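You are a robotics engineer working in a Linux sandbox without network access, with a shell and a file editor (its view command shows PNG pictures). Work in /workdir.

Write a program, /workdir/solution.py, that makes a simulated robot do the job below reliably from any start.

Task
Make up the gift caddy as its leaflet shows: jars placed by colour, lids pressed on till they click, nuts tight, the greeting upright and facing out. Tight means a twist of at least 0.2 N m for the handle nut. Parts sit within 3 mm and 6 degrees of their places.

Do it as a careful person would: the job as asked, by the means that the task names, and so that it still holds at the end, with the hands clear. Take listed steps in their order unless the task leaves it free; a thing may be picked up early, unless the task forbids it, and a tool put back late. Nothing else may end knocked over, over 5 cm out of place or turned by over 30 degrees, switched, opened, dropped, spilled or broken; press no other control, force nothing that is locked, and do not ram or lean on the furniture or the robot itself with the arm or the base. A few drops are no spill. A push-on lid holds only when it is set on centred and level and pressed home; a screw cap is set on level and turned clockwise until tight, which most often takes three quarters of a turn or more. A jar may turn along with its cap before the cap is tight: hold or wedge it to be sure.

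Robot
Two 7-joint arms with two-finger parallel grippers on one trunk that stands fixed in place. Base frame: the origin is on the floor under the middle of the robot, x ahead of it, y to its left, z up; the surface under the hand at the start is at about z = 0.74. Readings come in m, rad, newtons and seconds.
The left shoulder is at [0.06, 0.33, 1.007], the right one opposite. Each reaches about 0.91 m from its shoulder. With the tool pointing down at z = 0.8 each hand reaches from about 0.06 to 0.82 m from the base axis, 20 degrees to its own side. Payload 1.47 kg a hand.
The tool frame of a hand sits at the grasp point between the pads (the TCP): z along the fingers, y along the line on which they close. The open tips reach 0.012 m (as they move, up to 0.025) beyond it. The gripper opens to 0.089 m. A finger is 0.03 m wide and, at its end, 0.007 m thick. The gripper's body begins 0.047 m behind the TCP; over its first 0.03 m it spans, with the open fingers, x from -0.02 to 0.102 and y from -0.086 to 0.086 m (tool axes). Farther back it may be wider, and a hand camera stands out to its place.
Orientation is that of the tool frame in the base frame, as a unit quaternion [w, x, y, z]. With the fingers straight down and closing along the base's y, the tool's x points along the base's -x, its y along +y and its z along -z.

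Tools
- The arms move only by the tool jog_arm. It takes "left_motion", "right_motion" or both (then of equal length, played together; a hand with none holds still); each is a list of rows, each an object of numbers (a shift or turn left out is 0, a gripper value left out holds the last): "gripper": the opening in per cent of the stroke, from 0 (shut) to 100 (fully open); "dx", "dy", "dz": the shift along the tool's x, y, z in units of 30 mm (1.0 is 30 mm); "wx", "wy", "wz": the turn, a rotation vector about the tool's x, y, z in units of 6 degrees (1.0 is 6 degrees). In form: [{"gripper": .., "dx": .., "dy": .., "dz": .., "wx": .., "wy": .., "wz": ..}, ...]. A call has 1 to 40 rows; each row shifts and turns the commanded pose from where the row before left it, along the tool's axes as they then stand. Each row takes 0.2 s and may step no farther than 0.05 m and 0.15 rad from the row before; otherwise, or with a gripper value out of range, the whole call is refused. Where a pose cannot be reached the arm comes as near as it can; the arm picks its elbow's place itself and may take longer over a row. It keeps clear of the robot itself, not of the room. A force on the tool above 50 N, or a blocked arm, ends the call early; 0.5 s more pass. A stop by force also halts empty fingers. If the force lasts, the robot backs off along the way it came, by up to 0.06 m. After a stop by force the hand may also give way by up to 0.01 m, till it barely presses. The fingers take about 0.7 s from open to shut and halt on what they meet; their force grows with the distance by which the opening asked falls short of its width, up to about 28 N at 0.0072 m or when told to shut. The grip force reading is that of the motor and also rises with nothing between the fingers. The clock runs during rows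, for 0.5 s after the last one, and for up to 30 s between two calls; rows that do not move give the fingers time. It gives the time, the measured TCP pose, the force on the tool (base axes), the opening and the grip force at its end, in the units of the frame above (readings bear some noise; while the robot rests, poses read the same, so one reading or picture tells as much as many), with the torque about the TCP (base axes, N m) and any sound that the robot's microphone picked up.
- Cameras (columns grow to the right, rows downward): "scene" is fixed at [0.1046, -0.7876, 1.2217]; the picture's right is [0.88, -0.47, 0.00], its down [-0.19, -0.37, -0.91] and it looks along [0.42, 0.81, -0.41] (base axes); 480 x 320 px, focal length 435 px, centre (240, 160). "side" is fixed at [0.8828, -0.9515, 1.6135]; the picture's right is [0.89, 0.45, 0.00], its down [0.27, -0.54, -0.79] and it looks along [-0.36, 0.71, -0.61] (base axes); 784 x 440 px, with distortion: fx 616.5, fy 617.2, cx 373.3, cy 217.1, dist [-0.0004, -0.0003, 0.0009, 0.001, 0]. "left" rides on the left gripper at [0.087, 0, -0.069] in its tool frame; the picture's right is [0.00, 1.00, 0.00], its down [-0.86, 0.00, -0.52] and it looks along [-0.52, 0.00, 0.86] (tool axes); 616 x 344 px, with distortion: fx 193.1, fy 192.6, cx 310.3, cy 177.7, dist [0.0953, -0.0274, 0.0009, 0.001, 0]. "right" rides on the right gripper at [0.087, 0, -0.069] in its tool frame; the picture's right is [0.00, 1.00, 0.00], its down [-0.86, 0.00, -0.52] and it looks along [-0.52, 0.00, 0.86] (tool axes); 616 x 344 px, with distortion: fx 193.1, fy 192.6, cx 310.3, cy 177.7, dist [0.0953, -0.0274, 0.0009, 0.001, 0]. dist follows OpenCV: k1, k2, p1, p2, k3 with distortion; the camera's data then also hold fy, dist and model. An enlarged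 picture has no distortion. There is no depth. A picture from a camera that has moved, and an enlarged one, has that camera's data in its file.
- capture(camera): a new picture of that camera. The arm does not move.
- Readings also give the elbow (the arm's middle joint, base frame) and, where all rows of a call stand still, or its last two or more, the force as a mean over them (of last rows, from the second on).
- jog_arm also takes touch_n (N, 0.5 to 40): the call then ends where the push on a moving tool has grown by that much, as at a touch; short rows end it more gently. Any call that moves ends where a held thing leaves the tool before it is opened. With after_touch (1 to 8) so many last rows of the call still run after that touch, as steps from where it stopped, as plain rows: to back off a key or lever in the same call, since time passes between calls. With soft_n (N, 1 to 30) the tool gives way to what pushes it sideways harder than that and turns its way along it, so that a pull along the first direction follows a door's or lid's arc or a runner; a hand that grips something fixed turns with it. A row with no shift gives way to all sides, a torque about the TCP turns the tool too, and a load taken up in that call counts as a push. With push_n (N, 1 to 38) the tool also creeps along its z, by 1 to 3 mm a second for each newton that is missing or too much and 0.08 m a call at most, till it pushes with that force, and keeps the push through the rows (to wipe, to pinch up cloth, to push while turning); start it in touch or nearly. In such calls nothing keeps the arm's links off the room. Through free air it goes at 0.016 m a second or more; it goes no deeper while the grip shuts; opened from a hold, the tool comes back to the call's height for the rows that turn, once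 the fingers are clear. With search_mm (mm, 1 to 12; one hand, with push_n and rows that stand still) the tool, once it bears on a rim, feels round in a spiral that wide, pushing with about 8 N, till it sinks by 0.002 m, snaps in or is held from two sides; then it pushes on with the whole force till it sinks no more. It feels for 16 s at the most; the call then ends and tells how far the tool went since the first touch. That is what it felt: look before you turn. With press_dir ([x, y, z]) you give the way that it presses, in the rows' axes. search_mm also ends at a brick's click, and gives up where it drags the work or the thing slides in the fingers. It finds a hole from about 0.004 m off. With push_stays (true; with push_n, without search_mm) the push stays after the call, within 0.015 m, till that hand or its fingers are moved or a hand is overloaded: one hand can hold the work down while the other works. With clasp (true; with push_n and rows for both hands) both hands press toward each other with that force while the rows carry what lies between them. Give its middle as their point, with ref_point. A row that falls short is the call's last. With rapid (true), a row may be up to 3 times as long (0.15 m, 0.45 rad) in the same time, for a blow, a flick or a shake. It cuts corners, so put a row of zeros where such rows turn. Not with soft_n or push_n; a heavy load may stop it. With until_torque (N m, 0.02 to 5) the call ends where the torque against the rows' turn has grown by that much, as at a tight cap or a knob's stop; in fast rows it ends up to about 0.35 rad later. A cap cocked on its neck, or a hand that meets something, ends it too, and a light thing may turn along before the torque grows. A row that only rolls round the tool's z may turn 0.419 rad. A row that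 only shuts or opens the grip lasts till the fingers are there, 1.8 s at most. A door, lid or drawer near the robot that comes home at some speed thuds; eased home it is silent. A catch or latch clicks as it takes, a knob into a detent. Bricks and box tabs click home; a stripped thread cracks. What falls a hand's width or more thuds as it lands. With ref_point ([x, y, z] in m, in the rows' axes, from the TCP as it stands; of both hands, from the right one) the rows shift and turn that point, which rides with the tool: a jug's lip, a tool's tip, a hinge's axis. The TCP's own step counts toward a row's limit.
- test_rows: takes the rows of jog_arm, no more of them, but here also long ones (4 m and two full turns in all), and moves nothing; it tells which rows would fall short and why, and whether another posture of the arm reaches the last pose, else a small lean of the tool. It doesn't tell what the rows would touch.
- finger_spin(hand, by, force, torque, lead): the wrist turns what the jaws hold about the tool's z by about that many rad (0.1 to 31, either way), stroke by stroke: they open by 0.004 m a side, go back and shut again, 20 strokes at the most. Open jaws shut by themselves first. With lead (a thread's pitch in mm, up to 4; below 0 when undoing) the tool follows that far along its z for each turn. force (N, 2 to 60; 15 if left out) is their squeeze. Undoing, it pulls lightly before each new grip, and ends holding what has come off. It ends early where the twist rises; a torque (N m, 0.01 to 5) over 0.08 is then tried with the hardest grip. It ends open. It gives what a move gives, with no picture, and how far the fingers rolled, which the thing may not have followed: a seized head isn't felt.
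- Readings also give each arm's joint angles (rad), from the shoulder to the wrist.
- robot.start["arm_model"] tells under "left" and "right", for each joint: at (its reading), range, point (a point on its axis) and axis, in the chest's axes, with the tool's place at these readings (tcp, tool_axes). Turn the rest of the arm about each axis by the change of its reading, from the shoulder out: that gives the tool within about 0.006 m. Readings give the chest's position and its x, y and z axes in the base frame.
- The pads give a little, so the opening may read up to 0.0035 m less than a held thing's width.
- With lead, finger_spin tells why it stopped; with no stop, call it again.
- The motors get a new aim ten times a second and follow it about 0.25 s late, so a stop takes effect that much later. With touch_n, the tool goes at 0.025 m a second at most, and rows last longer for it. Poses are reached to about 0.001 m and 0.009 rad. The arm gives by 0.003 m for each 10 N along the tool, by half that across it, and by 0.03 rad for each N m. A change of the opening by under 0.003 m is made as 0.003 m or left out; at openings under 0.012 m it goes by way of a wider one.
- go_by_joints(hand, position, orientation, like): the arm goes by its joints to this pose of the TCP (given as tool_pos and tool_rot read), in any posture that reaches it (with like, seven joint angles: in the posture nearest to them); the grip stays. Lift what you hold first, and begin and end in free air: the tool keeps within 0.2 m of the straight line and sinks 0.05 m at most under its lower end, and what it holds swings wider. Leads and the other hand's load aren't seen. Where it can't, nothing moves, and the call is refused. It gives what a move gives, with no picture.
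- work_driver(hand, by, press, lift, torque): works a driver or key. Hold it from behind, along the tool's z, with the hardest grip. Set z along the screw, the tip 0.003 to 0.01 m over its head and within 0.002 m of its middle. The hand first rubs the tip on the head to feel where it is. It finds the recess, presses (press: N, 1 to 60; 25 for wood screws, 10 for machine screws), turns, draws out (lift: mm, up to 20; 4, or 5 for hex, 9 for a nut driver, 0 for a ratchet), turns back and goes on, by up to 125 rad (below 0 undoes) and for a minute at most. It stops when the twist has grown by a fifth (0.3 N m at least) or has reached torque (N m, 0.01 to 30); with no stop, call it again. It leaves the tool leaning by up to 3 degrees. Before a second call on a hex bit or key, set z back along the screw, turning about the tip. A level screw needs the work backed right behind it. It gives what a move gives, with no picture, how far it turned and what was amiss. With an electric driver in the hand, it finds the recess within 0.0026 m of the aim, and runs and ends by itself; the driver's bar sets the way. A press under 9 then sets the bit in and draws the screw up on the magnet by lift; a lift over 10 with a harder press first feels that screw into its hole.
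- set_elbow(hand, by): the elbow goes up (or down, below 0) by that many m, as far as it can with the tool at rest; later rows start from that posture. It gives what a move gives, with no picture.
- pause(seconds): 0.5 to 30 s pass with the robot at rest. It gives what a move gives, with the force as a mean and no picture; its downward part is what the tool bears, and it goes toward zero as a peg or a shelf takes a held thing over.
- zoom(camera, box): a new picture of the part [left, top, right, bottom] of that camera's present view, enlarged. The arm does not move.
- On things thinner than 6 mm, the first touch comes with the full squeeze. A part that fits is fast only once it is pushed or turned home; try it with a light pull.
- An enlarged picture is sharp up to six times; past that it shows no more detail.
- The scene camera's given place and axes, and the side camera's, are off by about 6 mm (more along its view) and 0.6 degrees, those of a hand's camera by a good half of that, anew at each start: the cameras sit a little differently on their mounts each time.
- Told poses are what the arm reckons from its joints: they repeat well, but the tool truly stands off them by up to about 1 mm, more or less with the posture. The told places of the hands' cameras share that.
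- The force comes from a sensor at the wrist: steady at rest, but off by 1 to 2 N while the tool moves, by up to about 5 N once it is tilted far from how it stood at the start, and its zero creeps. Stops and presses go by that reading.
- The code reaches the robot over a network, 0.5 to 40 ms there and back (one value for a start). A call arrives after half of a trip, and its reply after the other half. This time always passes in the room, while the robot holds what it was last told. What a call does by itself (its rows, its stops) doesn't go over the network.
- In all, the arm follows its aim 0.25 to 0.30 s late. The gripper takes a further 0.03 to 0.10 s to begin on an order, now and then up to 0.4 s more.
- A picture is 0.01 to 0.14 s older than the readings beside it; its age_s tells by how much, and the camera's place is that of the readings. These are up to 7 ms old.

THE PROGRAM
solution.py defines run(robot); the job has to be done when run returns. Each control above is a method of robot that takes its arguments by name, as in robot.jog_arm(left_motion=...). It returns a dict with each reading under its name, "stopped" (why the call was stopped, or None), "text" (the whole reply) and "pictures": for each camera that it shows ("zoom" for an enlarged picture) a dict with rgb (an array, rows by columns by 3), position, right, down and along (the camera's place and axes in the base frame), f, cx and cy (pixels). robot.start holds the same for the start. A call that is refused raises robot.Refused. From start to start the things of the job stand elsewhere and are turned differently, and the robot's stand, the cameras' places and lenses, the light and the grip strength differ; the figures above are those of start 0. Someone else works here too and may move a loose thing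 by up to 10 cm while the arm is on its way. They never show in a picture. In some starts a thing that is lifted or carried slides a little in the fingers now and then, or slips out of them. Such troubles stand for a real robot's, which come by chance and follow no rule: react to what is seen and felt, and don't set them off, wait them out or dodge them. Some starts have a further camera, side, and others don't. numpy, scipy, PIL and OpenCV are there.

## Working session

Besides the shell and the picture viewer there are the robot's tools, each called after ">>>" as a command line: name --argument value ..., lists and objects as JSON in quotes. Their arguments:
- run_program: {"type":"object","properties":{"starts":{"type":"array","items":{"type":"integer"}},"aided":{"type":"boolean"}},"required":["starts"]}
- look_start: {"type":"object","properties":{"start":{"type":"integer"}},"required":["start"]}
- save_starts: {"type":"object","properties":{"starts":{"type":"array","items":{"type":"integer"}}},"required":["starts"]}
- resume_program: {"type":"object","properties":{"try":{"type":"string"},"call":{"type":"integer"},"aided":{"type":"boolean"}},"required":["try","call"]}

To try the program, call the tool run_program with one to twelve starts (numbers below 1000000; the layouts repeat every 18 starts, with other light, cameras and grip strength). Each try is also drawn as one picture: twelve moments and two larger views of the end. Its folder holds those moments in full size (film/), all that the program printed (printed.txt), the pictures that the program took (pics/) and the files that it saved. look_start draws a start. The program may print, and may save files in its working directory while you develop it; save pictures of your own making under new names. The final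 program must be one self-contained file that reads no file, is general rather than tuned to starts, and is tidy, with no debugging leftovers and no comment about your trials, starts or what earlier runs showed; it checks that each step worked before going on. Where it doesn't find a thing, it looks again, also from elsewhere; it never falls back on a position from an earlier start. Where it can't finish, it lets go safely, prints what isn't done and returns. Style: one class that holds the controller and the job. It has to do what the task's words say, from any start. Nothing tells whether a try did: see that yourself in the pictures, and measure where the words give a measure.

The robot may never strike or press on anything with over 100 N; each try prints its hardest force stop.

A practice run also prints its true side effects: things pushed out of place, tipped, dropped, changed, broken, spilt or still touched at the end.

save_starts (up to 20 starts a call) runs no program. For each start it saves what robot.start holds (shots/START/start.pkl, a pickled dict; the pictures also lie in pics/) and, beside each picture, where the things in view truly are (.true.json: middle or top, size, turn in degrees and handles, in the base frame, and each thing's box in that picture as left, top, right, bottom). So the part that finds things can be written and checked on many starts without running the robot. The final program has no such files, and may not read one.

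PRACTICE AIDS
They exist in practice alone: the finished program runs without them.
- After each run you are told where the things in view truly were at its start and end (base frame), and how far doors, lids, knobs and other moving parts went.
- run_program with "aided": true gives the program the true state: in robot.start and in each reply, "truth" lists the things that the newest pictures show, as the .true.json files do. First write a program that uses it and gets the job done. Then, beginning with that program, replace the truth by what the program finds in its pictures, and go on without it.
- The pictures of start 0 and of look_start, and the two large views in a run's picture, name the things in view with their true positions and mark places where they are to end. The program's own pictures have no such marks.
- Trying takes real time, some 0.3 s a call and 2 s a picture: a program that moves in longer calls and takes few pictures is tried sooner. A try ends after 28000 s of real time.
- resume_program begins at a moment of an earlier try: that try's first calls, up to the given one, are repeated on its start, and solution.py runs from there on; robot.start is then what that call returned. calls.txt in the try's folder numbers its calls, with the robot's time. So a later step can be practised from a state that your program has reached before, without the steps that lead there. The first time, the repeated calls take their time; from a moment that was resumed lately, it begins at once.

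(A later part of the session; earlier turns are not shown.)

>>> run_program --starts '[162,163,165,166,167,169,172,173,175,176,178,179]'

```text
start 162: the program ran to its end; ended at 3012 s after 1552 calls; force stops 0; side effects: none; picture: runs/043_start162/film.png
truly, at the start (base frame, m): gift caddy middle [0.52, 0.02, 0.825], turned -90.0 degrees; long divider middle [0.62, -0.24, 0.77], turned -90.0 degrees; short divider middle [0.555, -0.22, 0.77], turned -90.0 degrees; short divider middle [0.49, -0.22, 0.77], turned -90.0 degrees; plain roll jar middle [0.538, 0.269, 0.782], turned -90.0 degrees; plain roll jar middle [0.733, 0.359, 0.765], turned -95.0 degrees; seaweed roll jar middle [0.623, 0.183, 0.782], turned -90.0 degrees; seaweed roll jar middle [0.538, 0.355, 0.782], turned -90.0 degrees; chilli roll jar middle [0.542, 0.195, 0.782], turned 23.0 degrees; chilli roll jar middle [0.64, 0.278, 0.782], turned -62.0 degrees; carrying bar middle [0.375, 0.02, 0.758], turned -90.0 degrees; greeting plaque middle [0.415, -0.18, 0.774], turned -90.0 degrees; handle nut middle [0.345, -0.208, 0.759], turned 56.0 degrees; handle nut middle [0.338, -0.298, 0.759], turned -81.0 degrees; jar lid middle [0.368, 0.269, 0.759], turned -90.0 degrees; jar lid middle [0.453, 0.355, 0.759], turned -90.0 degrees
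truly, at the end (base frame, m): gift caddy middle [0.521, 0.02, 0.825], turned -90.0 degrees; long divider middle [0.526, 0.021, 0.778], turned -90.0 degrees; short divider middle [0.526, 0.054, 0.778], turned -180.0 degrees; short divider middle [0.526, -0.014, 0.778], turned -180.0 degrees; plain roll jar middle [0.491, 0.088, 0.79], turned -42.0 degrees; plain roll jar middle [0.561, 0.088, 0.79], turned -129.0 degrees; seaweed roll jar middle [0.492, 0.02, 0.79], turned -112.0 degrees; seaweed roll jar middle [0.561, 0.019, 0.79], turned -136.0 degrees; chilli roll jar middle [0.491, -0.048, 0.79], turned 41.0 degrees; chilli roll jar middle [0.56, -0.047, 0.79], turned -38.0 degrees; carrying bar middle [0.526, 0.021, 0.883], turned -90.0 degrees; greeting plaque middle [0.415, -0.18, 0.774], turned -90.0 degrees; handle nut middle [0.526, 0.128, 0.896], turned 126.0 degrees; handle nut middle [0.526, -0.087, 0.896], turned 7.0 degrees; jar lid middle [0.561, 0.019, 0.817], turned -40.0 degrees; jar lid middle [0.491, -0.048, 0.817], turned -139.0 degrees
In place: short divider, within 0.8 mm
In place: short divider, within 1.0 mm
In place: long divider, within 1.1 mm
In place: orange jar, within 0.6 mm
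In place: green jar, within 1.2 mm
In place: yellow jar, within 1.5 mm
In place: orange jar, within 1.1 mm
In place: green jar, within 1.0 mm
In place: yellow jar, within 1.1 mm
In place: lid, within 0.8 mm
In place: lid, within 1.4 mm
In place: lid, within 1.2 mm
In place: lid, within 0.6 mm
In place: lid, within 1.2 mm
In place: lid, within 0.6 mm
In place: bar, within 0.8 mm
The nut is tight at 0.30 N m
In place: nut, within 1.2 mm
The nut is tight at 0.35 N m
Setback: the caddy is not where it was
Setback: the nut is not where it was
Setback: the nut is not where it was
Setback: the nut is not where it was
Setback: the nut is not where it was
Setback: the nut is not where it was
Setback: the nut is not where it was
Setback: the nut is not where it was
Setback: the nut is not where it was
Setback: the nut is not where it was
Setback: the nut is not where it was
Setback: the nut is not where it was
Setback: the nut is not where it was
Setback: the nut is not where it was
Setback: the nut is not where it was
Setback: the nut is not where it was
Setback: the nut is not where it was
Setback: the nut is not where it was
Setback: the nut is not where it was
Setback: the nut is not where it was
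Setback: the nut is not where it was
Not in place: 1 x nut, 1 x plaque

start 163: the program ran to its end; ended at 1813 s after 931 calls; force stops 0; side effects: none; picture: runs/043_start163/film.png
truly, at the start (base frame, m): gift caddy middle [0.67, 0.17, 0.825], turned -90.0 degrees; long divider middle [0.77, -0.09, 0.77], turned -90.0 degrees; short divider middle [0.705, -0.07, 0.77], turned -90.0 degrees; short divider middle [0.64, -0.07, 0.77], turned -90.0 degrees; plain roll jar middle [0.688, 0.419, 0.782], turned -90.0 degrees; plain roll jar middle [0.769, 0.548, 0.782], turned 31.0 degrees; seaweed roll jar middle [0.773, 0.333, 0.782], turned -90.0 degrees; seaweed roll jar middle [0.688, 0.505, 0.782], turned -90.0 degrees; chilli roll jar middle [0.688, 0.333, 0.782], turned -90.0 degrees; chilli roll jar middle [0.773, 0.419, 0.782], turned -90.0 degrees; carrying bar middle [0.525, 0.17, 0.758], turned -90.0 degrees; greeting plaque middle [0.565, -0.03, 0.774], turned -90.0 degrees; handle nut middle [0.57, -0.134, 0.759], turned 165.0 degrees; handle nut middle [0.517, -0.164, 0.759], turned -29.0 degrees; jar lid middle [0.518, 0.419, 0.759], turned -90.0 degrees; jar lid middle [0.59, 0.525, 0.759], turned 158.0 degrees
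truly, at the end (base frame, m): gift caddy middle [0.671, 0.168, 0.825], turned -90.0 degrees; long divider middle [0.676, 0.168, 0.778], turned 90.0 degrees; short divider middle [0.676, 0.202, 0.778], turned 180.0 degrees; short divider middle [0.675, 0.134, 0.778], turned 180.0 degrees; plain roll jar middle [0.641, 0.235, 0.79], turned -53.0 degrees; plain roll jar middle [0.711, 0.236, 0.79], turned 138.0 degrees; seaweed roll jar middle [0.641, 0.169, 0.79], turned -156.0 degrees; seaweed roll jar middle [0.711, 0.168, 0.79], turned -134.0 degrees; chilli roll jar middle [0.64, 0.101, 0.79], turned -55.0 degrees; chilli roll jar middle [0.71, 0.1, 0.79], turned 157.0 degrees; carrying bar middle [0.676, 0.168, 0.883], turned -90.0 degrees; greeting plaque middle [0.6, 0.168, 0.782], turned -90.0 degrees; handle nut middle [0.676, 0.276, 0.896], turned 117.0 degrees; handle nut middle [0.675, 0.061, 0.896], turned -77.0 degrees; jar lid middle [0.711, 0.168, 0.817], turned -61.0 degrees; jar lid middle [0.64, 0.101, 0.817], turned 88.0 degrees
In place: short divider, within 0.9 mm
In place: short divider, within 0.6 mm
In place: long divider, within 1.1 mm
In place: orange jar, within 1.4 mm
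In place: green jar, within 1.9 mm
In place: yellow jar, within 0.8 mm
In place: orange jar, within 0.8 mm
In place: green jar, within 0.8 mm
In place: yellow jar, within 0.4 mm
In place: lid, within 0.9 mm
In place: lid, within 1.2 mm
In place: lid, within 1.3 mm
In place: lid, within 2.0 mm
In place: lid, within 1.0 mm
In place: lid, within 1.0 mm
In place: bar, within 0.9 mm
The nut is tight at 0.30 N m
In place: nut, within 0.6 mm
The nut is tight at 0.28 N m
In place: nut, within 0.6 mm
In place: plaque, within 0.7 mm
Not in place: nothing

start 165: the program ran to its end; ended at 1961 s after 1016 calls; force stops 0; side effects: none; picture: runs/043_start165/film.png
truly, at the start (base frame, m): gift caddy middle [0.57, 0.12, 0.825], turned -90.0 degrees; long divider middle [0.67, -0.14, 0.77], turned -90.0 degrees; short divider middle [0.605, -0.12, 0.77], turned -90.0 degrees; short divider middle [0.54, -0.12, 0.77], turned -90.0 degrees; plain roll jar middle [0.588, 0.369, 0.782], turned -90.0 degrees; plain roll jar middle [0.684, 0.489, 0.782], turned 13.0 degrees; seaweed roll jar middle [0.673, 0.283, 0.782], turned -90.0 degrees; seaweed roll jar middle [0.588, 0.455, 0.782], turned -90.0 degrees; chilli roll jar middle [0.588, 0.283, 0.782], turned -90.0 degrees; chilli roll jar middle [0.712, 0.405, 0.782], turned 26.0 degrees; carrying bar middle [0.425, 0.12, 0.758], turned -90.0 degrees; greeting plaque middle [0.465, -0.08, 0.774], turned -90.0 degrees; handle nut middle [0.387, -0.118, 0.759], turned 131.0 degrees; handle nut middle [0.392, -0.184, 0.759], turned -124.0 degrees; jar lid middle [0.372, 0.362, 0.758], turned -15.0 degrees; jar lid middle [0.503, 0.455, 0.759], turned -90.0 degrees
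truly, at the end (base frame, m): gift caddy middle [0.571, 0.12, 0.825], turned -91.0 degrees; long divider middle [0.576, 0.12, 0.778], turned -91.0 degrees; short divider middle [0.576, 0.154, 0.778], turned 179.0 degrees; short divider middle [0.576, 0.086, 0.778], turned 180.0 degrees; plain roll jar middle [0.543, 0.189, 0.79], turned -56.0 degrees; plain roll jar middle [0.611, 0.188, 0.79], turned -31.0 degrees; seaweed roll jar middle [0.541, 0.121, 0.79], turned -150.0 degrees; seaweed roll jar middle [0.61, 0.119, 0.79], turned -156.0 degrees; chilli roll jar middle [0.541, 0.053, 0.79], turned -74.0 degrees; chilli roll jar middle [0.609, 0.052, 0.79], turned 42.0 degrees; carrying bar middle [0.576, 0.12, 0.883], turned -91.0 degrees; greeting plaque middle [0.5, 0.121, 0.782], turned -91.0 degrees; handle nut middle [0.575, 0.013, 0.896], turned 136.0 degrees; handle nut middle [0.577, 0.228, 0.896], turned -141.0 degrees; jar lid middle [0.609, 0.052, 0.817], turned 26.0 degrees; jar lid middle [0.61, 0.119, 0.817], turned -151.0 degrees
In place: short divider, within 2.2 mm
In place: short divider, within 0.7 mm
In place: long divider, within 0.7 mm
In place: orange jar, within 0.8 mm
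In place: green jar, within 1.3 mm
In place: yellow jar, within 0.5 mm
In place: orange jar, within 0.7 mm
In place: green jar, within 1.1 mm
In place: yellow jar, within 2.5 mm
In place: lid, within 1.4 mm
In place: lid, within 0.7 mm
In place: lid, within 1.6 mm
In place: lid, within 1.1 mm
Setback: the lid slipped out
In place: lid, within 1.6 mm
In place: lid, within 1.1 mm
In place: bar, within 1.2 mm
The nut is tight at 0.32 N m
In place: nut, within 0.4 mm
The nut is tight at 0.30 N m
In place: nut, within 1.1 mm
In place: plaque, within 1.3 mm
Not in place: nothing

start 166: the program ran to its end; ended at 1886 s after 974 calls; force stops 0; side effects: none; picture: runs/043_start166/film.png
truly, at the start (base frame, m): gift caddy middle [0.52, 0.02, 0.825], turned -90.0 degrees; long divider middle [0.62, -0.24, 0.77], turned -90.0 degrees; short divider middle [0.555, -0.22, 0.77], turned -90.0 degrees; short divider middle [0.49, -0.22, 0.77], turned -90.0 degrees; plain roll jar middle [0.538, 0.269, 0.782], turned -90.0 degrees; plain roll jar middle [0.623, 0.355, 0.782], turned -90.0 degrees; seaweed roll jar middle [0.623, 0.183, 0.782], turned -90.0 degrees; seaweed roll jar middle [0.553, 0.345, 0.782], turned -173.0 degrees; chilli roll jar middle [0.538, 0.183, 0.782], turned -90.0 degrees; chilli roll jar middle [0.623, 0.269, 0.782], turned -90.0 degrees; carrying bar middle [0.313, -0.034, 0.752], turned -90.0 degrees; greeting plaque middle [0.415, -0.18, 0.774], turned -90.0 degrees; handle nut middle [0.368, -0.255, 0.759], turned 111.0 degrees; handle nut middle [0.345, -0.32, 0.759], turned 125.0 degrees; jar lid middle [0.368, 0.269, 0.759], turned -90.0 degrees; jar lid middle [0.453, 0.355, 0.759], turned -90.0 degrees
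truly, at the end (base frame, m): gift caddy middle [0.522, 0.02, 0.825], turned -90.0 degrees; long divider middle [0.526, 0.02, 0.778], turned -90.0 degrees; short divider middle [0.527, 0.054, 0.778], turned 180.0 degrees; short divider middle [0.526, -0.014, 0.778], turned 180.0 degrees; plain roll jar middle [0.492, 0.087, 0.79], turned -67.0 degrees; plain roll jar middle [0.561, 0.088, 0.79], turned -163.0 degrees; seaweed roll jar middle [0.492, 0.019, 0.79], turned -166.0 degrees; seaweed roll jar middle [0.561, 0.019, 0.79], turned 136.0 degrees; chilli roll jar middle [0.492, -0.049, 0.79], turned -54.0 degrees; chilli roll jar middle [0.56, -0.049, 0.79], turned -66.0 degrees; carrying bar middle [0.526, 0.02, 0.883], turned -90.0 degrees; greeting plaque middle [0.45, 0.02, 0.782], turned -90.0 degrees; handle nut middle [0.526, 0.127, 0.896], turned -177.0 degrees; handle nut middle [0.526, -0.088, 0.896], turned -153.0 degrees; jar lid middle [0.561, 0.019, 0.817], turned -120.0 degrees; jar lid middle [0.492, -0.049, 0.817], turned -140.0 degrees
In place: short divider, within 0.6 mm
In place: short divider, within 1.2 mm
In place: long divider, within 1.5 mm
In place: orange jar, within 1.1 mm
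In place: green jar, within 0.8 mm
In place: yellow jar, within 1.0 mm
In place: orange jar, within 1.0 mm
In place: green jar, within 1.4 mm
In place: yellow jar, within 1.3 mm
In place: lid, within 1.3 mm
In place: lid, within 0.8 mm
In place: lid, within 1.3 mm
In place: lid, within 1.3 mm
In place: lid, within 1.7 mm
In place: lid, within 1.2 mm
In place: bar, within 0.6 mm
The nut is tight at 0.29 N m
In place: nut, within 0.6 mm
The nut is tight at 0.28 N m
In place: nut, within 0.5 mm
In place: plaque, within 0.9 mm
Not in place: nothing

start 167: the program ran to its end; ended at 2238 s after 1134 calls; force stops 0; side effects: none; picture: runs/043_start167/film.png
truly, at the start (base frame, m): gift caddy middle [0.45, -0.003, 0.825], turned -89.0 degrees; long divider middle [0.57, -0.24, 0.77], turned -90.0 degrees; short divider middle [0.505, -0.22, 0.77], turned -90.0 degrees; short divider middle [0.44, -0.22, 0.77], turned -90.0 degrees; plain roll jar middle [0.488, 0.269, 0.782], turned -90.0 degrees; plain roll jar middle [0.573, 0.355, 0.782], turned -90.0 degrees; seaweed roll jar middle [0.573, 0.183, 0.782], turned -90.0 degrees; seaweed roll jar middle [0.495, 0.38, 0.782], turned -154.0 degrees; chilli roll jar middle [0.488, 0.183, 0.782], turned -90.0 degrees; chilli roll jar middle [0.599, 0.278, 0.782], turned -98.0 degrees; carrying bar middle [0.309, 0.014, 0.758], turned -83.0 degrees; greeting plaque middle [0.365, -0.18, 0.774], turned -90.0 degrees; handle nut middle [0.318, -0.267, 0.759], turned 176.0 degrees; handle nut middle [0.33, -0.355, 0.759], turned 43.0 degrees; jar lid middle [0.291, 0.298, 0.759], turned -107.0 degrees; jar lid middle [0.398, 0.392, 0.759], turned -136.0 degrees
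truly, at the end (base frame, m): gift caddy middle [0.449, -0.003, 0.825], turned -89.0 degrees; long divider middle [0.454, -0.002, 0.778], turned -89.0 degrees; short divider middle [0.455, -0.036, 0.778], turned -179.0 degrees; short divider middle [0.454, 0.032, 0.778], turned 1.0 degrees; plain roll jar middle [0.419, 0.065, 0.79], turned -157.0 degrees; plain roll jar middle [0.488, 0.065, 0.79], turned -108.0 degrees; seaweed roll jar middle [0.42, -0.003, 0.79], turned -120.0 degrees; seaweed roll jar middle [0.489, -0.001, 0.79], turned 166.0 degrees; chilli roll jar middle [0.421, -0.071, 0.79], turned -96.0 degrees; chilli roll jar middle [0.489, -0.07, 0.79], turned -66.0 degrees; carrying bar middle [0.454, -0.003, 0.883], turned -89.0 degrees; greeting plaque middle [0.378, -0.003, 0.782], turned -89.0 degrees; handle nut middle [0.452, 0.105, 0.896], turned 46.0 degrees; handle nut middle [0.456, -0.11, 0.896], turned -91.0 degrees; jar lid middle [0.489, -0.07, 0.817], turned -56.0 degrees; jar lid middle [0.489, -0.001, 0.817], turned 165.0 degrees
In place: short divider, within 0.3 mm
Setback: the short divider slipped out
In place: short divider, within 0.3 mm
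In place: long divider, within 1.6 mm
In place: orange jar, within 1.2 mm
In place: green jar, within 1.4 mm
In place: yellow jar, within 2.1 mm
In place: orange jar, within 1.3 mm
In place: yellow jar, within 1.6 mm
In place: green jar, within 0.9 mm
In place: lid, within 1.1 mm
In place: lid, within 0.7 mm
In place: lid, within 1.1 mm
In place: lid, within 0.8 mm
In place: lid, within 1.1 mm
In place: lid, within 0.5 mm
In place: bar, within 0.7 mm
Setback: the nut slipped out
The nut is tight at 0.33 N m
In place: nut, within 0.5 mm
Setback: the nut slipped out
The nut is tight at 0.33 N m
In place: nut, within 0.1 mm
In place: plaque, within 0.8 mm
Not in place: nothing

start 169: the program ran to its end; ended at 1789 s after 913 calls; force stops 0; side effects: none; picture: runs/043_start169/film.png
truly, at the start (base frame, m): gift caddy middle [0.57, 0.02, 0.825], turned -90.0 degrees; long divider middle [0.67, -0.24, 0.77], turned -90.0 degrees; short divider middle [0.605, -0.22, 0.77], turned -90.0 degrees; short divider middle [0.54, -0.22, 0.77], turned -90.0 degrees; plain roll jar middle [0.588, 0.269, 0.782], turned -90.0 degrees; plain roll jar middle [0.695, 0.464, 0.765], turned -177.0 degrees; seaweed roll jar middle [0.673, 0.183, 0.782], turned -90.0 degrees; seaweed roll jar middle [0.604, 0.36, 0.782], turned 24.0 degrees; chilli roll jar middle [0.58, 0.193, 0.782], turned -141.0 degrees; chilli roll jar middle [0.673, 0.269, 0.782], turned -90.0 degrees; carrying bar middle [0.385, 0.0, 0.758], turned -84.0 degrees; greeting plaque middle [0.465, -0.18, 0.774], turned -90.0 degrees; handle nut middle [0.483, -0.271, 0.759], turned -93.0 degrees; handle nut middle [0.379, -0.314, 0.759], turned 175.0 degrees; jar lid middle [0.418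, 0.269, 0.759], turned -90.0 degrees; jar lid middle [0.503, 0.355, 0.759], turned -90.0 degrees
truly, at the end (base frame, m): gift caddy middle [0.571, 0.02, 0.825], turned -91.0 degrees; long divider middle [0.576, 0.02, 0.778], turned -91.0 degrees; short divider middle [0.577, 0.054, 0.778], turned 180.0 degrees; short divider middle [0.576, -0.014, 0.778], turned 180.0 degrees; plain roll jar middle [0.542, 0.087, 0.79], turned -47.0 degrees; plain roll jar middle [0.61, 0.088, 0.79], turned -85.0 degrees; seaweed roll jar middle [0.54, 0.02, 0.79], turned -118.0 degrees; seaweed roll jar middle [0.611, 0.02, 0.79], turned -17.0 degrees; chilli roll jar middle [0.54, -0.048, 0.79], turned -140.0 degrees; chilli roll jar middle [0.608, -0.049, 0.79], turned -69.0 degrees; carrying bar middle [0.576, 0.02, 0.883], turned -91.0 degrees; greeting plaque middle [0.5, 0.021, 0.782], turned -91.0 degrees; handle nut middle [0.577, 0.127, 0.896], turned -9.0 degrees; handle nut middle [0.575, -0.088, 0.896], turned -103.0 degrees; jar lid middle [0.611, 0.02, 0.817], turned -120.0 degrees; jar lid middle [0.54, -0.048, 0.817], turned -141.0 degrees
In place: short divider, within 0.9 mm
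In place: short divider, within 1.4 mm
In place: long divider, within 1.3 mm
In place: orange jar, within 1.1 mm
In place: green jar, within 1.1 mm
In place: yellow jar, within 0.4 mm
In place: orange jar, within 1.0 mm
In place: green jar, within 0.9 mm
In place: yellow jar, within 1.5 mm
In place: lid, within 0.7 mm
In place: lid, within 0.4 mm
In place: lid, within 1.1 mm
In place: lid, within 1.3 mm
In place: lid, within 0.9 mm
In place: lid, within 0.6 mm
In place: bar, within 0.8 mm
Setback: the nut is not where it was
The nut is tight at 0.31 N m
In place: nut, within 0.9 mm
The nut is tight at 0.32 N m
In place: nut, within 0.4 mm
In place: plaque, within 1.9 mm
Not in place: nothing

start 172: the program ran to its end; ended at 1825 s after 937 calls; force stops 0; side effects: none; picture: runs/043_start172/film.png
truly, at the start (base frame, m): gift caddy middle [0.57, 0.02, 0.825], turned -90.0 degrees; long divider middle [0.67, -0.24, 0.77], turned -90.0 degrees; short divider middle [0.605, -0.22, 0.77], turned -90.0 degrees; short divider middle [0.54, -0.22, 0.77], turned -90.0 degrees; plain roll jar middle [0.588, 0.269, 0.782], turned -90.0 degrees; plain roll jar middle [0.673, 0.355, 0.782], turned -90.0 degrees; seaweed roll jar middle [0.673, 0.183, 0.782], turned -90.0 degrees; seaweed roll jar middle [0.6, 0.357, 0.782], turned 109.0 degrees; chilli roll jar middle [0.588, 0.183, 0.782], turned -90.0 degrees; chilli roll jar middle [0.662, 0.26, 0.782], turned 119.0 degrees; carrying bar middle [0.43, 0.004, 0.758], turned 108.0 degrees; greeting plaque middle [0.465, -0.18, 0.774], turned -90.0 degrees; handle nut middle [0.403, -0.212, 0.759], turned -36.0 degrees; handle nut middle [0.487, -0.264, 0.759], turned -143.0 degrees;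 jar lid middle [0.401, 0.257, 0.759], turned -179.0 degrees; jar lid middle [0.514, 0.406, 0.757], turned -172.0 degrees
truly, at the end (base frame, m): gift caddy middle [0.571, 0.02, 0.825], turned -90.0 degrees; long divider middle [0.576, 0.021, 0.778], turned -90.0 degrees; short divider middle [0.576, 0.054, 0.778], turned 180.0 degrees; short divider middle [0.575, -0.014, 0.778], turned 180.0 degrees; plain roll jar middle [0.61, 0.088, 0.79], turned -135.0 degrees; plain roll jar middle [0.54, 0.088, 0.79], turned 165.0 degrees; seaweed roll jar middle [0.54, 0.02, 0.79], turned -156.0 degrees; seaweed roll jar middle [0.609, 0.019, 0.79], turned 61.0 degrees; chilli roll jar middle [0.54, -0.048, 0.79], turned -64.0 degrees; chilli roll jar middle [0.609, -0.048, 0.79], turned 145.0 degrees; carrying bar middle [0.576, 0.02, 0.883], turned 90.0 degrees; greeting plaque middle [0.499, 0.021, 0.782], turned -90.0 degrees; handle nut middle [0.576, 0.127, 0.896], turned 30.0 degrees; handle nut middle [0.575, -0.088, 0.896], turned -63.0 degrees; jar lid middle [0.609, 0.019, 0.817], turned -129.0 degrees; jar lid middle [0.54, -0.048, 0.817], turned 47.0 degrees
In place: short divider, within 0.6 mm
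In place: short divider, within 0.6 mm
In place: long divider, within 1.3 mm
In place: orange jar, within 0.9 mm
In place: green jar, within 1.5 mm
In place: orange jar, within 1.1 mm
In place: green jar, within 1.1 mm
In place: yellow jar, within 1.1 mm
In place: yellow jar, within 0.8 mm
In place: lid, within 0.6 mm
In place: lid, within 0.9 mm
In place: lid, within 2.0 mm
In place: lid, within 1.5 mm
In place: lid, within 1.9 mm
In place: lid, within 0.8 mm
In place: bar, within 0.8 mm
The nut is tight at 0.28 N m
In place: nut, within 0.7 mm
The nut is tight at 0.35 N m
In place: nut, within 0.5 mm
In place: plaque, within 0.9 mm
Not in place: nothing

start 173: the program ran to its end; ended at 1999 s after 1005 calls; force stops 0; side effects: none; picture: runs/043_start173/film.png
truly, at the start (base frame, m): gift caddy middle [0.57, 0.02, 0.825], turned -90.0 degrees; long divider middle [0.67, -0.24, 0.77], turned -90.0 degrees; short divider middle [0.605, -0.22, 0.77], turned -90.0 degrees; short divider middle [0.54, -0.22, 0.77], turned -90.0 degrees; plain roll jar middle [0.598, 0.249, 0.782], turned -2.0 degrees; plain roll jar middle [0.708, 0.463, 0.766], turned 2.0 degrees; seaweed roll jar middle [0.673, 0.183, 0.782], turned -90.0 degrees; seaweed roll jar middle [0.588, 0.355, 0.782], turned -90.0 degrees; chilli roll jar middle [0.588, 0.183, 0.782], turned -90.0 degrees; chilli roll jar middle [0.673, 0.269, 0.782], turned -90.0 degrees; carrying bar middle [0.425, 0.02, 0.758], turned -90.0 degrees; greeting plaque middle [0.465, -0.18, 0.774], turned -90.0 degrees; handle nut middle [0.432, -0.229, 0.759], turned -23.0 degrees; handle nut middle [0.446, -0.355, 0.759], turned -9.0 degrees; jar lid middle [0.418, 0.269, 0.759],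 turned -90.0 degrees; jar lid middle [0.503, 0.355, 0.759], turned -90.0 degrees
truly, at the end (base frame, m): gift caddy middle [0.571, 0.02, 0.825], turned -90.0 degrees; long divider middle [0.576, 0.019, 0.778], turned -90.0 degrees; short divider middle [0.576, -0.015, 0.778], turned 180.0 degrees; short divider middle [0.577, 0.053, 0.778], turned 180.0 degrees; plain roll jar middle [0.542, 0.088, 0.79], turned -62.0 degrees; plain roll jar middle [0.611, 0.088, 0.79], turned -19.0 degrees; seaweed roll jar middle [0.542, 0.019, 0.79], turned -107.0 degrees; seaweed roll jar middle [0.611, 0.019, 0.79], turned -140.0 degrees; chilli roll jar middle [0.542, -0.048, 0.79], turned -51.0 degrees; chilli roll jar middle [0.61, -0.049, 0.79], turned -68.0 degrees; carrying bar middle [0.576, 0.019, 0.883], turned -91.0 degrees; greeting plaque middle [0.5, 0.02, 0.782], turned -91.0 degrees; handle nut middle [0.576, 0.127, 0.896], turned -53.0 degrees; handle nut middle [0.575, -0.088, 0.896], turned 65.0 degrees; jar lid middle [0.611, 0.019, 0.817], turned -130.0 degrees; jar lid middle [0.542, -0.048, 0.817], turned -140.0 degrees
Setback: the short divider slipped out
In place: short divider, within 1.4 mm
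In place: short divider, within 0.9 mm
In place: long divider, within 1.2 mm
In place: orange jar, within 1.5 mm
In place: green jar, within 1.5 mm
Setback: the yellow jar is not where it was
In place: yellow jar, within 1.2 mm
In place: orange jar, within 1.5 mm
In place: green jar, within 1.1 mm
In place: yellow jar, within 1.6 mm
In place: lid, within 0.8 mm
In place: lid, within 1.1 mm
In place: lid, within 0.9 mm
In place: lid, within 1.4 mm
In place: lid, within 1.3 mm
In place: lid, within 1.1 mm
In place: bar, within 0.9 mm
Setback: the nut slipped out
The nut is tight at 0.31 N m
In place: nut, within 0.7 mm
The nut is tight at 0.29 N m
In place: nut, within 0.8 mm
In place: plaque, within 1.8 mm
Not in place: nothing

start 175: the program ran to its end; ended at 2003 s after 1004 calls; force stops 0; side effects: none; picture: runs/043_start175/film.png
truly, at the start (base frame, m): gift caddy middle [0.62, 0.02, 0.825], turned -90.0 degrees; long divider middle [0.72, -0.24, 0.77], turned -90.0 degrees; short divider middle [0.655, -0.22, 0.77], turned -90.0 degrees; short divider middle [0.59, -0.22, 0.77], turned -90.0 degrees; plain roll jar middle [0.638, 0.269, 0.782], turned -90.0 degrees; plain roll jar middle [0.761, 0.465, 0.766], turned -5.0 degrees; seaweed roll jar middle [0.723, 0.183, 0.782], turned -90.0 degrees; seaweed roll jar middle [0.638, 0.355, 0.782], turned -90.0 degrees; chilli roll jar middle [0.638, 0.183, 0.782], turned -90.0 degrees; chilli roll jar middle [0.761, 0.316, 0.782], turned -1.0 degrees; carrying bar middle [0.508, 0.009, 0.758], turned -91.0 degrees; greeting plaque middle [0.515, -0.18, 0.774], turned -90.0 degrees; handle nut middle [0.522, -0.271, 0.759], turned 81.0 degrees; handle nut middle [0.526, -0.332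, 0.759], turned -123.0 degrees; jar lid middle [0.468, 0.269, 0.759], turned -90.0 degrees; jar lid middle [0.553, 0.355, 0.759], turned -90.0 degrees
truly, at the end (base frame, m): gift caddy middle [0.621, 0.02, 0.825], turned -91.0 degrees; long divider middle [0.626, 0.02, 0.778], turned -91.0 degrees; short divider middle [0.627, 0.054, 0.778], turned 179.0 degrees; short divider middle [0.625, -0.014, 0.778], turned 179.0 degrees; plain roll jar middle [0.592, 0.088, 0.79], turned 170.0 degrees; plain roll jar middle [0.661, 0.087, 0.79], turned -78.0 degrees; seaweed roll jar middle [0.591, 0.021, 0.79], turned -166.0 degrees; seaweed roll jar middle [0.661, 0.019, 0.79], turned -145.0 degrees; chilli roll jar middle [0.591, -0.047, 0.79], turned -80.0 degrees; chilli roll jar middle [0.659, -0.049, 0.79], turned 16.0 degrees; carrying bar middle [0.626, 0.019, 0.883], turned -91.0 degrees; greeting plaque middle [0.55, 0.02, 0.782], turned -91.0 degrees; handle nut middle [0.624, -0.088, 0.896], turned 172.0 degrees; handle nut middle [0.627, 0.127, 0.896], turned -145.0 degrees; jar lid middle [0.661, 0.019, 0.817], turned -131.0 degrees; jar lid middle [0.591, -0.047, 0.817], turned -141.0 degrees
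In place: short divider, within 1.5 mm
In place: short divider, within 0.9 mm
In place: long divider, within 0.9 mm
In place: orange jar, within 1.7 mm
In place: green jar, within 1.6 mm
In place: yellow jar, within 1.5 mm
In place: orange jar, within 1.6 mm
In place: green jar, within 1.2 mm
In place: yellow jar, within 1.8 mm
In place: lid, within 0.8 mm
In place: lid, within 0.9 mm
In place: lid, within 1.0 mm
In place: lid, within 1.4 mm
In place: lid, within 1.0 mm
Setback: the lid slipped out
In place: lid, within 0.2 mm
In place: bar, within 1.1 mm
The nut is tight at 0.35 N m
In place: nut, within 0.3 mm
The nut is tight at 0.30 N m
In place: nut, within 0.7 mm
In place: plaque, within 1.7 mm
Not in place: nothing

start 176: the program ran to its end; ended at 1874 s after 983 calls; force stops 0; side effects: none; picture: runs/043_start176/film.png
truly, at the start (base frame, m): gift caddy middle [0.509, 0.114, 0.825], turned -90.0 degrees; long divider middle [0.61, -0.145, 0.77], turned -90.0 degrees; short divider middle [0.545, -0.125, 0.77], turned -90.0 degrees; short divider middle [0.48, -0.126, 0.77], turned -90.0 degrees; plain roll jar middle [0.525, 0.364, 0.782], turned -90.0 degrees; plain roll jar middle [0.634, 0.458, 0.782], turned 130.0 degrees; seaweed roll jar middle [0.611, 0.278, 0.782], turned -90.0 degrees; seaweed roll jar middle [0.524, 0.45, 0.782], turned -90.0 degrees; chilli roll jar middle [0.526, 0.278, 0.782], turned -90.0 degrees; chilli roll jar middle [0.61, 0.364, 0.782], turned -90.0 degrees; carrying bar middle [0.364, 0.114, 0.758], turned -90.0 degrees; greeting plaque middle [0.405, -0.086, 0.774], turned -90.0 degrees; handle nut middle [0.343, -0.185, 0.759], turned 135.0 degrees; handle nut middle [0.408,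 -0.24, 0.759], turned -59.0 degrees; jar lid middle [0.355, 0.362, 0.759], turned -90.0 degrees; jar lid middle [0.439, 0.449, 0.759], turned -90.0 degrees
truly, at the end (base frame, m): gift caddy middle [0.51, 0.113, 0.825], turned -90.0 degrees; long divider middle [0.515, 0.114, 0.778], turned -91.0 degrees; short divider middle [0.516, 0.148, 0.778], turned 180.0 degrees; short divider middle [0.514, 0.08, 0.778], turned 180.0 degrees; plain roll jar middle [0.482, 0.182, 0.79], turned -49.0 degrees; plain roll jar middle [0.549, 0.181, 0.79], turned 76.0 degrees; seaweed roll jar middle [0.48, 0.114, 0.79], turned -114.0 degrees; seaweed roll jar middle [0.548, 0.113, 0.79], turned -138.0 degrees; chilli roll jar middle [0.481, 0.046, 0.79], turned -48.0 degrees; chilli roll jar middle [0.55, 0.046, 0.79], turned -72.0 degrees; carrying bar middle [0.514, 0.113, 0.883], turned -90.0 degrees; greeting plaque middle [0.439, 0.114, 0.782], turned -90.0 degrees; handle nut middle [0.514, 0.006, 0.896], turned -174.0 degrees; handle nut middle [0.515, 0.221, 0.896], turned -69.0 degrees; jar lid middle [0.548, 0.113, 0.817], turned -60.0 degrees; jar lid middle [0.481, 0.046, 0.817], turned -147.0 degrees
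Setback: no free way for the left hand
Setback: no free way for the left hand
In place: short divider, within 1.1 mm
In place: short divider, within 0.9 mm
In place: long divider, within 1.4 mm
In place: orange jar, within 0.9 mm
In place: green jar, within 1.5 mm
In place: yellow jar, within 0.4 mm
In place: orange jar, within 0.8 mm
In place: green jar, within 1.0 mm
In place: yellow jar, within 1.9 mm
In place: lid, within 1.9 mm
In place: lid, within 1.3 mm
In place: lid, within 1.5 mm
In place: lid, within 1.3 mm
Setback: the fingers missed the lid
In place: lid, within 1.4 mm
In place: lid, within 1.2 mm
In place: bar, within 0.8 mm
The nut is tight at 0.30 N m
In place: nut, within 0.6 mm
The nut is tight at 0.32 N m
In place: nut, within 0.5 mm
In place: plaque, within 1.4 mm
Not in place: nothing

start 178: the program ran to its end; ended at 1822 s after 928 calls; force stops 0; side effects: none; picture: runs/043_start178/film.png
truly, at the start (base frame, m): gift caddy middle [0.528, 0.01, 0.825], turned -104.0 degrees; long divider middle [0.612, -0.237, 0.77], turned -90.0 degrees; short divider middle [0.547, -0.217, 0.77], turned -90.0 degrees; short divider middle [0.482, -0.217, 0.77], turned -90.0 degrees; plain roll jar middle [0.529, 0.272, 0.782], turned -90.0 degrees; plain roll jar middle [0.713, 0.388, 0.765], turned 95.0 degrees; seaweed roll jar middle [0.614, 0.186, 0.782], turned -90.0 degrees; seaweed roll jar middle [0.563, 0.378, 0.782], turned 2.0 degrees; chilli roll jar middle [0.529, 0.186, 0.782], turned -90.0 degrees; chilli roll jar middle [0.603, 0.255, 0.782], turned 8.0 degrees; carrying bar middle [0.366, 0.022, 0.758], turned -90.0 degrees; greeting plaque middle [0.407, -0.177, 0.774], turned -90.0 degrees; handle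 nut middle [0.346, -0.217, 0.759], turned -77.0 degrees; handle nut middle [0.352, -0.334, 0.759], turned -41.0 degrees; jar lid middle [0.359, 0.271, 0.759], turned -90.0 degrees; jar lid middle [0.448, 0.373, 0.759], turned -153.0 degrees
truly, at the end (base frame, m): gift caddy middle [0.529, 0.012, 0.825], turned -105.0 degrees; long divider middle [0.533, 0.011, 0.778], turned -105.0 degrees; short divider middle [0.542, 0.044, 0.778], turned 165.0 degrees; short divider middle [0.524, -0.022, 0.778], turned 165.0 degrees; plain roll jar middle [0.517, 0.086, 0.79], turned -52.0 degrees; plain roll jar middle [0.584, 0.067, 0.79], turned 40.0 degrees; seaweed roll jar middle [0.499, 0.02, 0.79], turned -142.0 degrees; seaweed roll jar middle [0.566, 0.002, 0.79], turned -53.0 degrees; chilli roll jar middle [0.481, -0.047, 0.79], turned -144.0 degrees; chilli roll jar middle [0.548, -0.064, 0.79], turned 20.0 degrees; carrying bar middle [0.533, 0.011, 0.883], turned -105.0 degrees; greeting plaque middle [0.46, 0.031, 0.782], turned -105.0 degrees; handle nut middle [0.56, 0.115, 0.896], turned -37.0 degrees; handle nut middle [0.506, -0.093, 0.896], turned 25.0 degrees; jar lid middle [0.566, 0.002, 0.817], turned -54.0 degrees; jar lid middle [0.481, -0.047, 0.817], turned 148.0 degrees
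In place: short divider, within 0.9 mm
In place: short divider, within 0.4 mm
In place: long divider, within 0.8 mm
In place: orange jar, within 0.8 mm
In place: green jar, within 1.0 mm
In place: orange jar, within 0.8 mm
In place: yellow jar, within 1.0 mm
In place: green jar, within 0.9 mm
In place: yellow jar, within 1.0 mm
In place: lid, within 1.3 mm
In place: lid, within 0.6 mm
In place: lid, within 1.0 mm
In place: lid, within 0.4 mm
Setback: the lid is not where it was
In place: lid, within 1.2 mm
In place: lid, within 0.6 mm
In place: bar, within 0.9 mm
The nut is tight at 0.35 N m
In place: nut, within 0.6 mm
The nut is tight at 0.29 N m
In place: nut, within 0.2 mm
In place: plaque, within 0.9 mm
Not in place: nothing

start 179: the program ran to its end; ended at 2553 s after 1315 calls; force stops 0; side effects: none; picture: runs/043_start179/film.png
truly, at the start (base frame, m): gift caddy middle [0.648, 0.107, 0.825], turned 1.0 degrees; long divider middle [0.77, -0.14, 0.77], turned -90.0 degrees; short divider middle [0.705, -0.12, 0.77], turned -90.0 degrees; short divider middle [0.64, -0.12, 0.77], turned -90.0 degrees; plain roll jar middle [0.688, 0.369, 0.782], turned -90.0 degrees; plain roll jar middle [0.785, 0.475, 0.782], turned -60.0 degrees; seaweed roll jar middle [0.759, 0.298, 0.782], turned -8.0 degrees; seaweed roll jar middle [0.688, 0.455, 0.782], turned -90.0 degrees; chilli roll jar middle [0.688, 0.283, 0.782], turned -90.0 degrees; chilli roll jar middle [0.804, 0.383, 0.782], turned -104.0 degrees; carrying bar middle [0.47, 0.01, 0.756], turned 95.0 degrees; greeting plaque middle [0.565, -0.08, 0.774], turned -90.0 degrees; handle nut middle [0.506, -0.147, 0.759], turned -72.0 degrees; handle nut middle [0.507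, -0.27, 0.75], turned 160.0 degrees; jar lid middle [0.518, 0.369, 0.759], turned -90.0 degrees; jar lid middle [0.575, 0.468, 0.759], turned 175.0 degrees
truly, at the end (base frame, m): gift caddy middle [0.626, 0.114, 0.825], turned 19.0 degrees; long divider middle [0.624, 0.118, 0.778], turned -161.0 degrees; short divider middle [0.656, 0.129, 0.778], turned -72.0 degrees; short divider middle [0.592, 0.108, 0.778], turned -71.0 degrees; plain roll jar middle [0.549, 0.128, 0.79], turned -121.0 degrees; plain roll jar middle [0.57, 0.064, 0.79], turned 167.0 degrees; seaweed roll jar middle [0.635, 0.086, 0.79], turned -5.0 degrees; seaweed roll jar middle [0.613, 0.151, 0.79], turned -114.0 degrees; chilli roll jar middle [0.701, 0.107, 0.79], turned -60.0 degrees; chilli roll jar middle [0.679, 0.172, 0.79], turned -134.0 degrees; carrying bar middle [0.625, 0.118, 0.883], turned -161.0 degrees; greeting plaque middle [0.649, 0.047, 0.782], turned 19.0 degrees; handle nut middle [0.522, 0.084, 0.896], turned -92.0 degrees; handle nut middle [0.726, 0.153, 0.896], turned 89.0 degrees; jar lid middle [0.613, 0.151, 0.817], turned -121.0 degrees; jar lid middle [0.701, 0.107, 0.817], turned -147.0 degrees
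In place: short divider, within 2.0 mm
In place: short divider, within 0.6 mm
In place: long divider, within 1.0 mm
In place: orange jar, within 1.2 mm
In place: green jar, within 1.0 mm
Setback: the yellow jar is not where it was
Setback: the yellow jar slipped out
In place: orange jar, within 1.3 mm
In place: green jar, within 1.2 mm
In place: yellow jar, within 1.2 mm
In place: yellow jar, within 0.9 mm
In place: lid, within 0.6 mm
In place: lid, within 0.9 mm
In place: lid, within 1.0 mm
In place: lid, within 1.8 mm
In place: lid, within 1.1 mm
In place: lid, within 1.3 mm
In place: bar, within 0.8 mm
Setback: the nut slipped out
The nut is tight at 0.31 N m
In place: nut, within 0.3 mm
Setback: the nut is not where it was
The nut is tight at 0.30 N m
In place: nut, within 0.4 mm
In place: plaque, within 0.8 mm
Not in place: nothing
```

```bash
cd /workdir; ls runs/043_start162/film | tail -4; python3 - <<'E'
import cv2,glob,numpy as np
fs=sorted(glob.glob('runs/043_start162/pics/*_zoom.png'),key=lambda f:int(f.split('/')[-1].split('_')[0]))
print(len(fs),[int(f.split('/')[-1].split('_')[0]) for f in fs[-34:]])
ims=[]
for f in fs[-15:]:
    im=cv2.resize(cv2.imread(f),(462,258),interpolation=cv2.INTER_AREA); cv2.putText(im,f.split('/')[-1][:4],(4,14),0,.5,(255,255,0),1); ims.append(im)
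cv2.imwrite('dev/a.png',np.vstack([np.hstack(ims[i:i+3]) for i in range(0,15,3)]))
E
```

```text
08_1689s.png
09_2310s.png
10_2700s.png
11_3012s.png
496 [1526, 1528, 1530, 1533, 1535, 1538, 1544, 1546, 1548, 1551, 1554, 1557, 1563, 1565, 1567, 1570, 1572, 1575, 1580, 1582, 1584, 1587, 1590, 1593, 1599, 1601, 1604, 1606, 1608, 1612, 1615, 1617, 1621, 1623]
```

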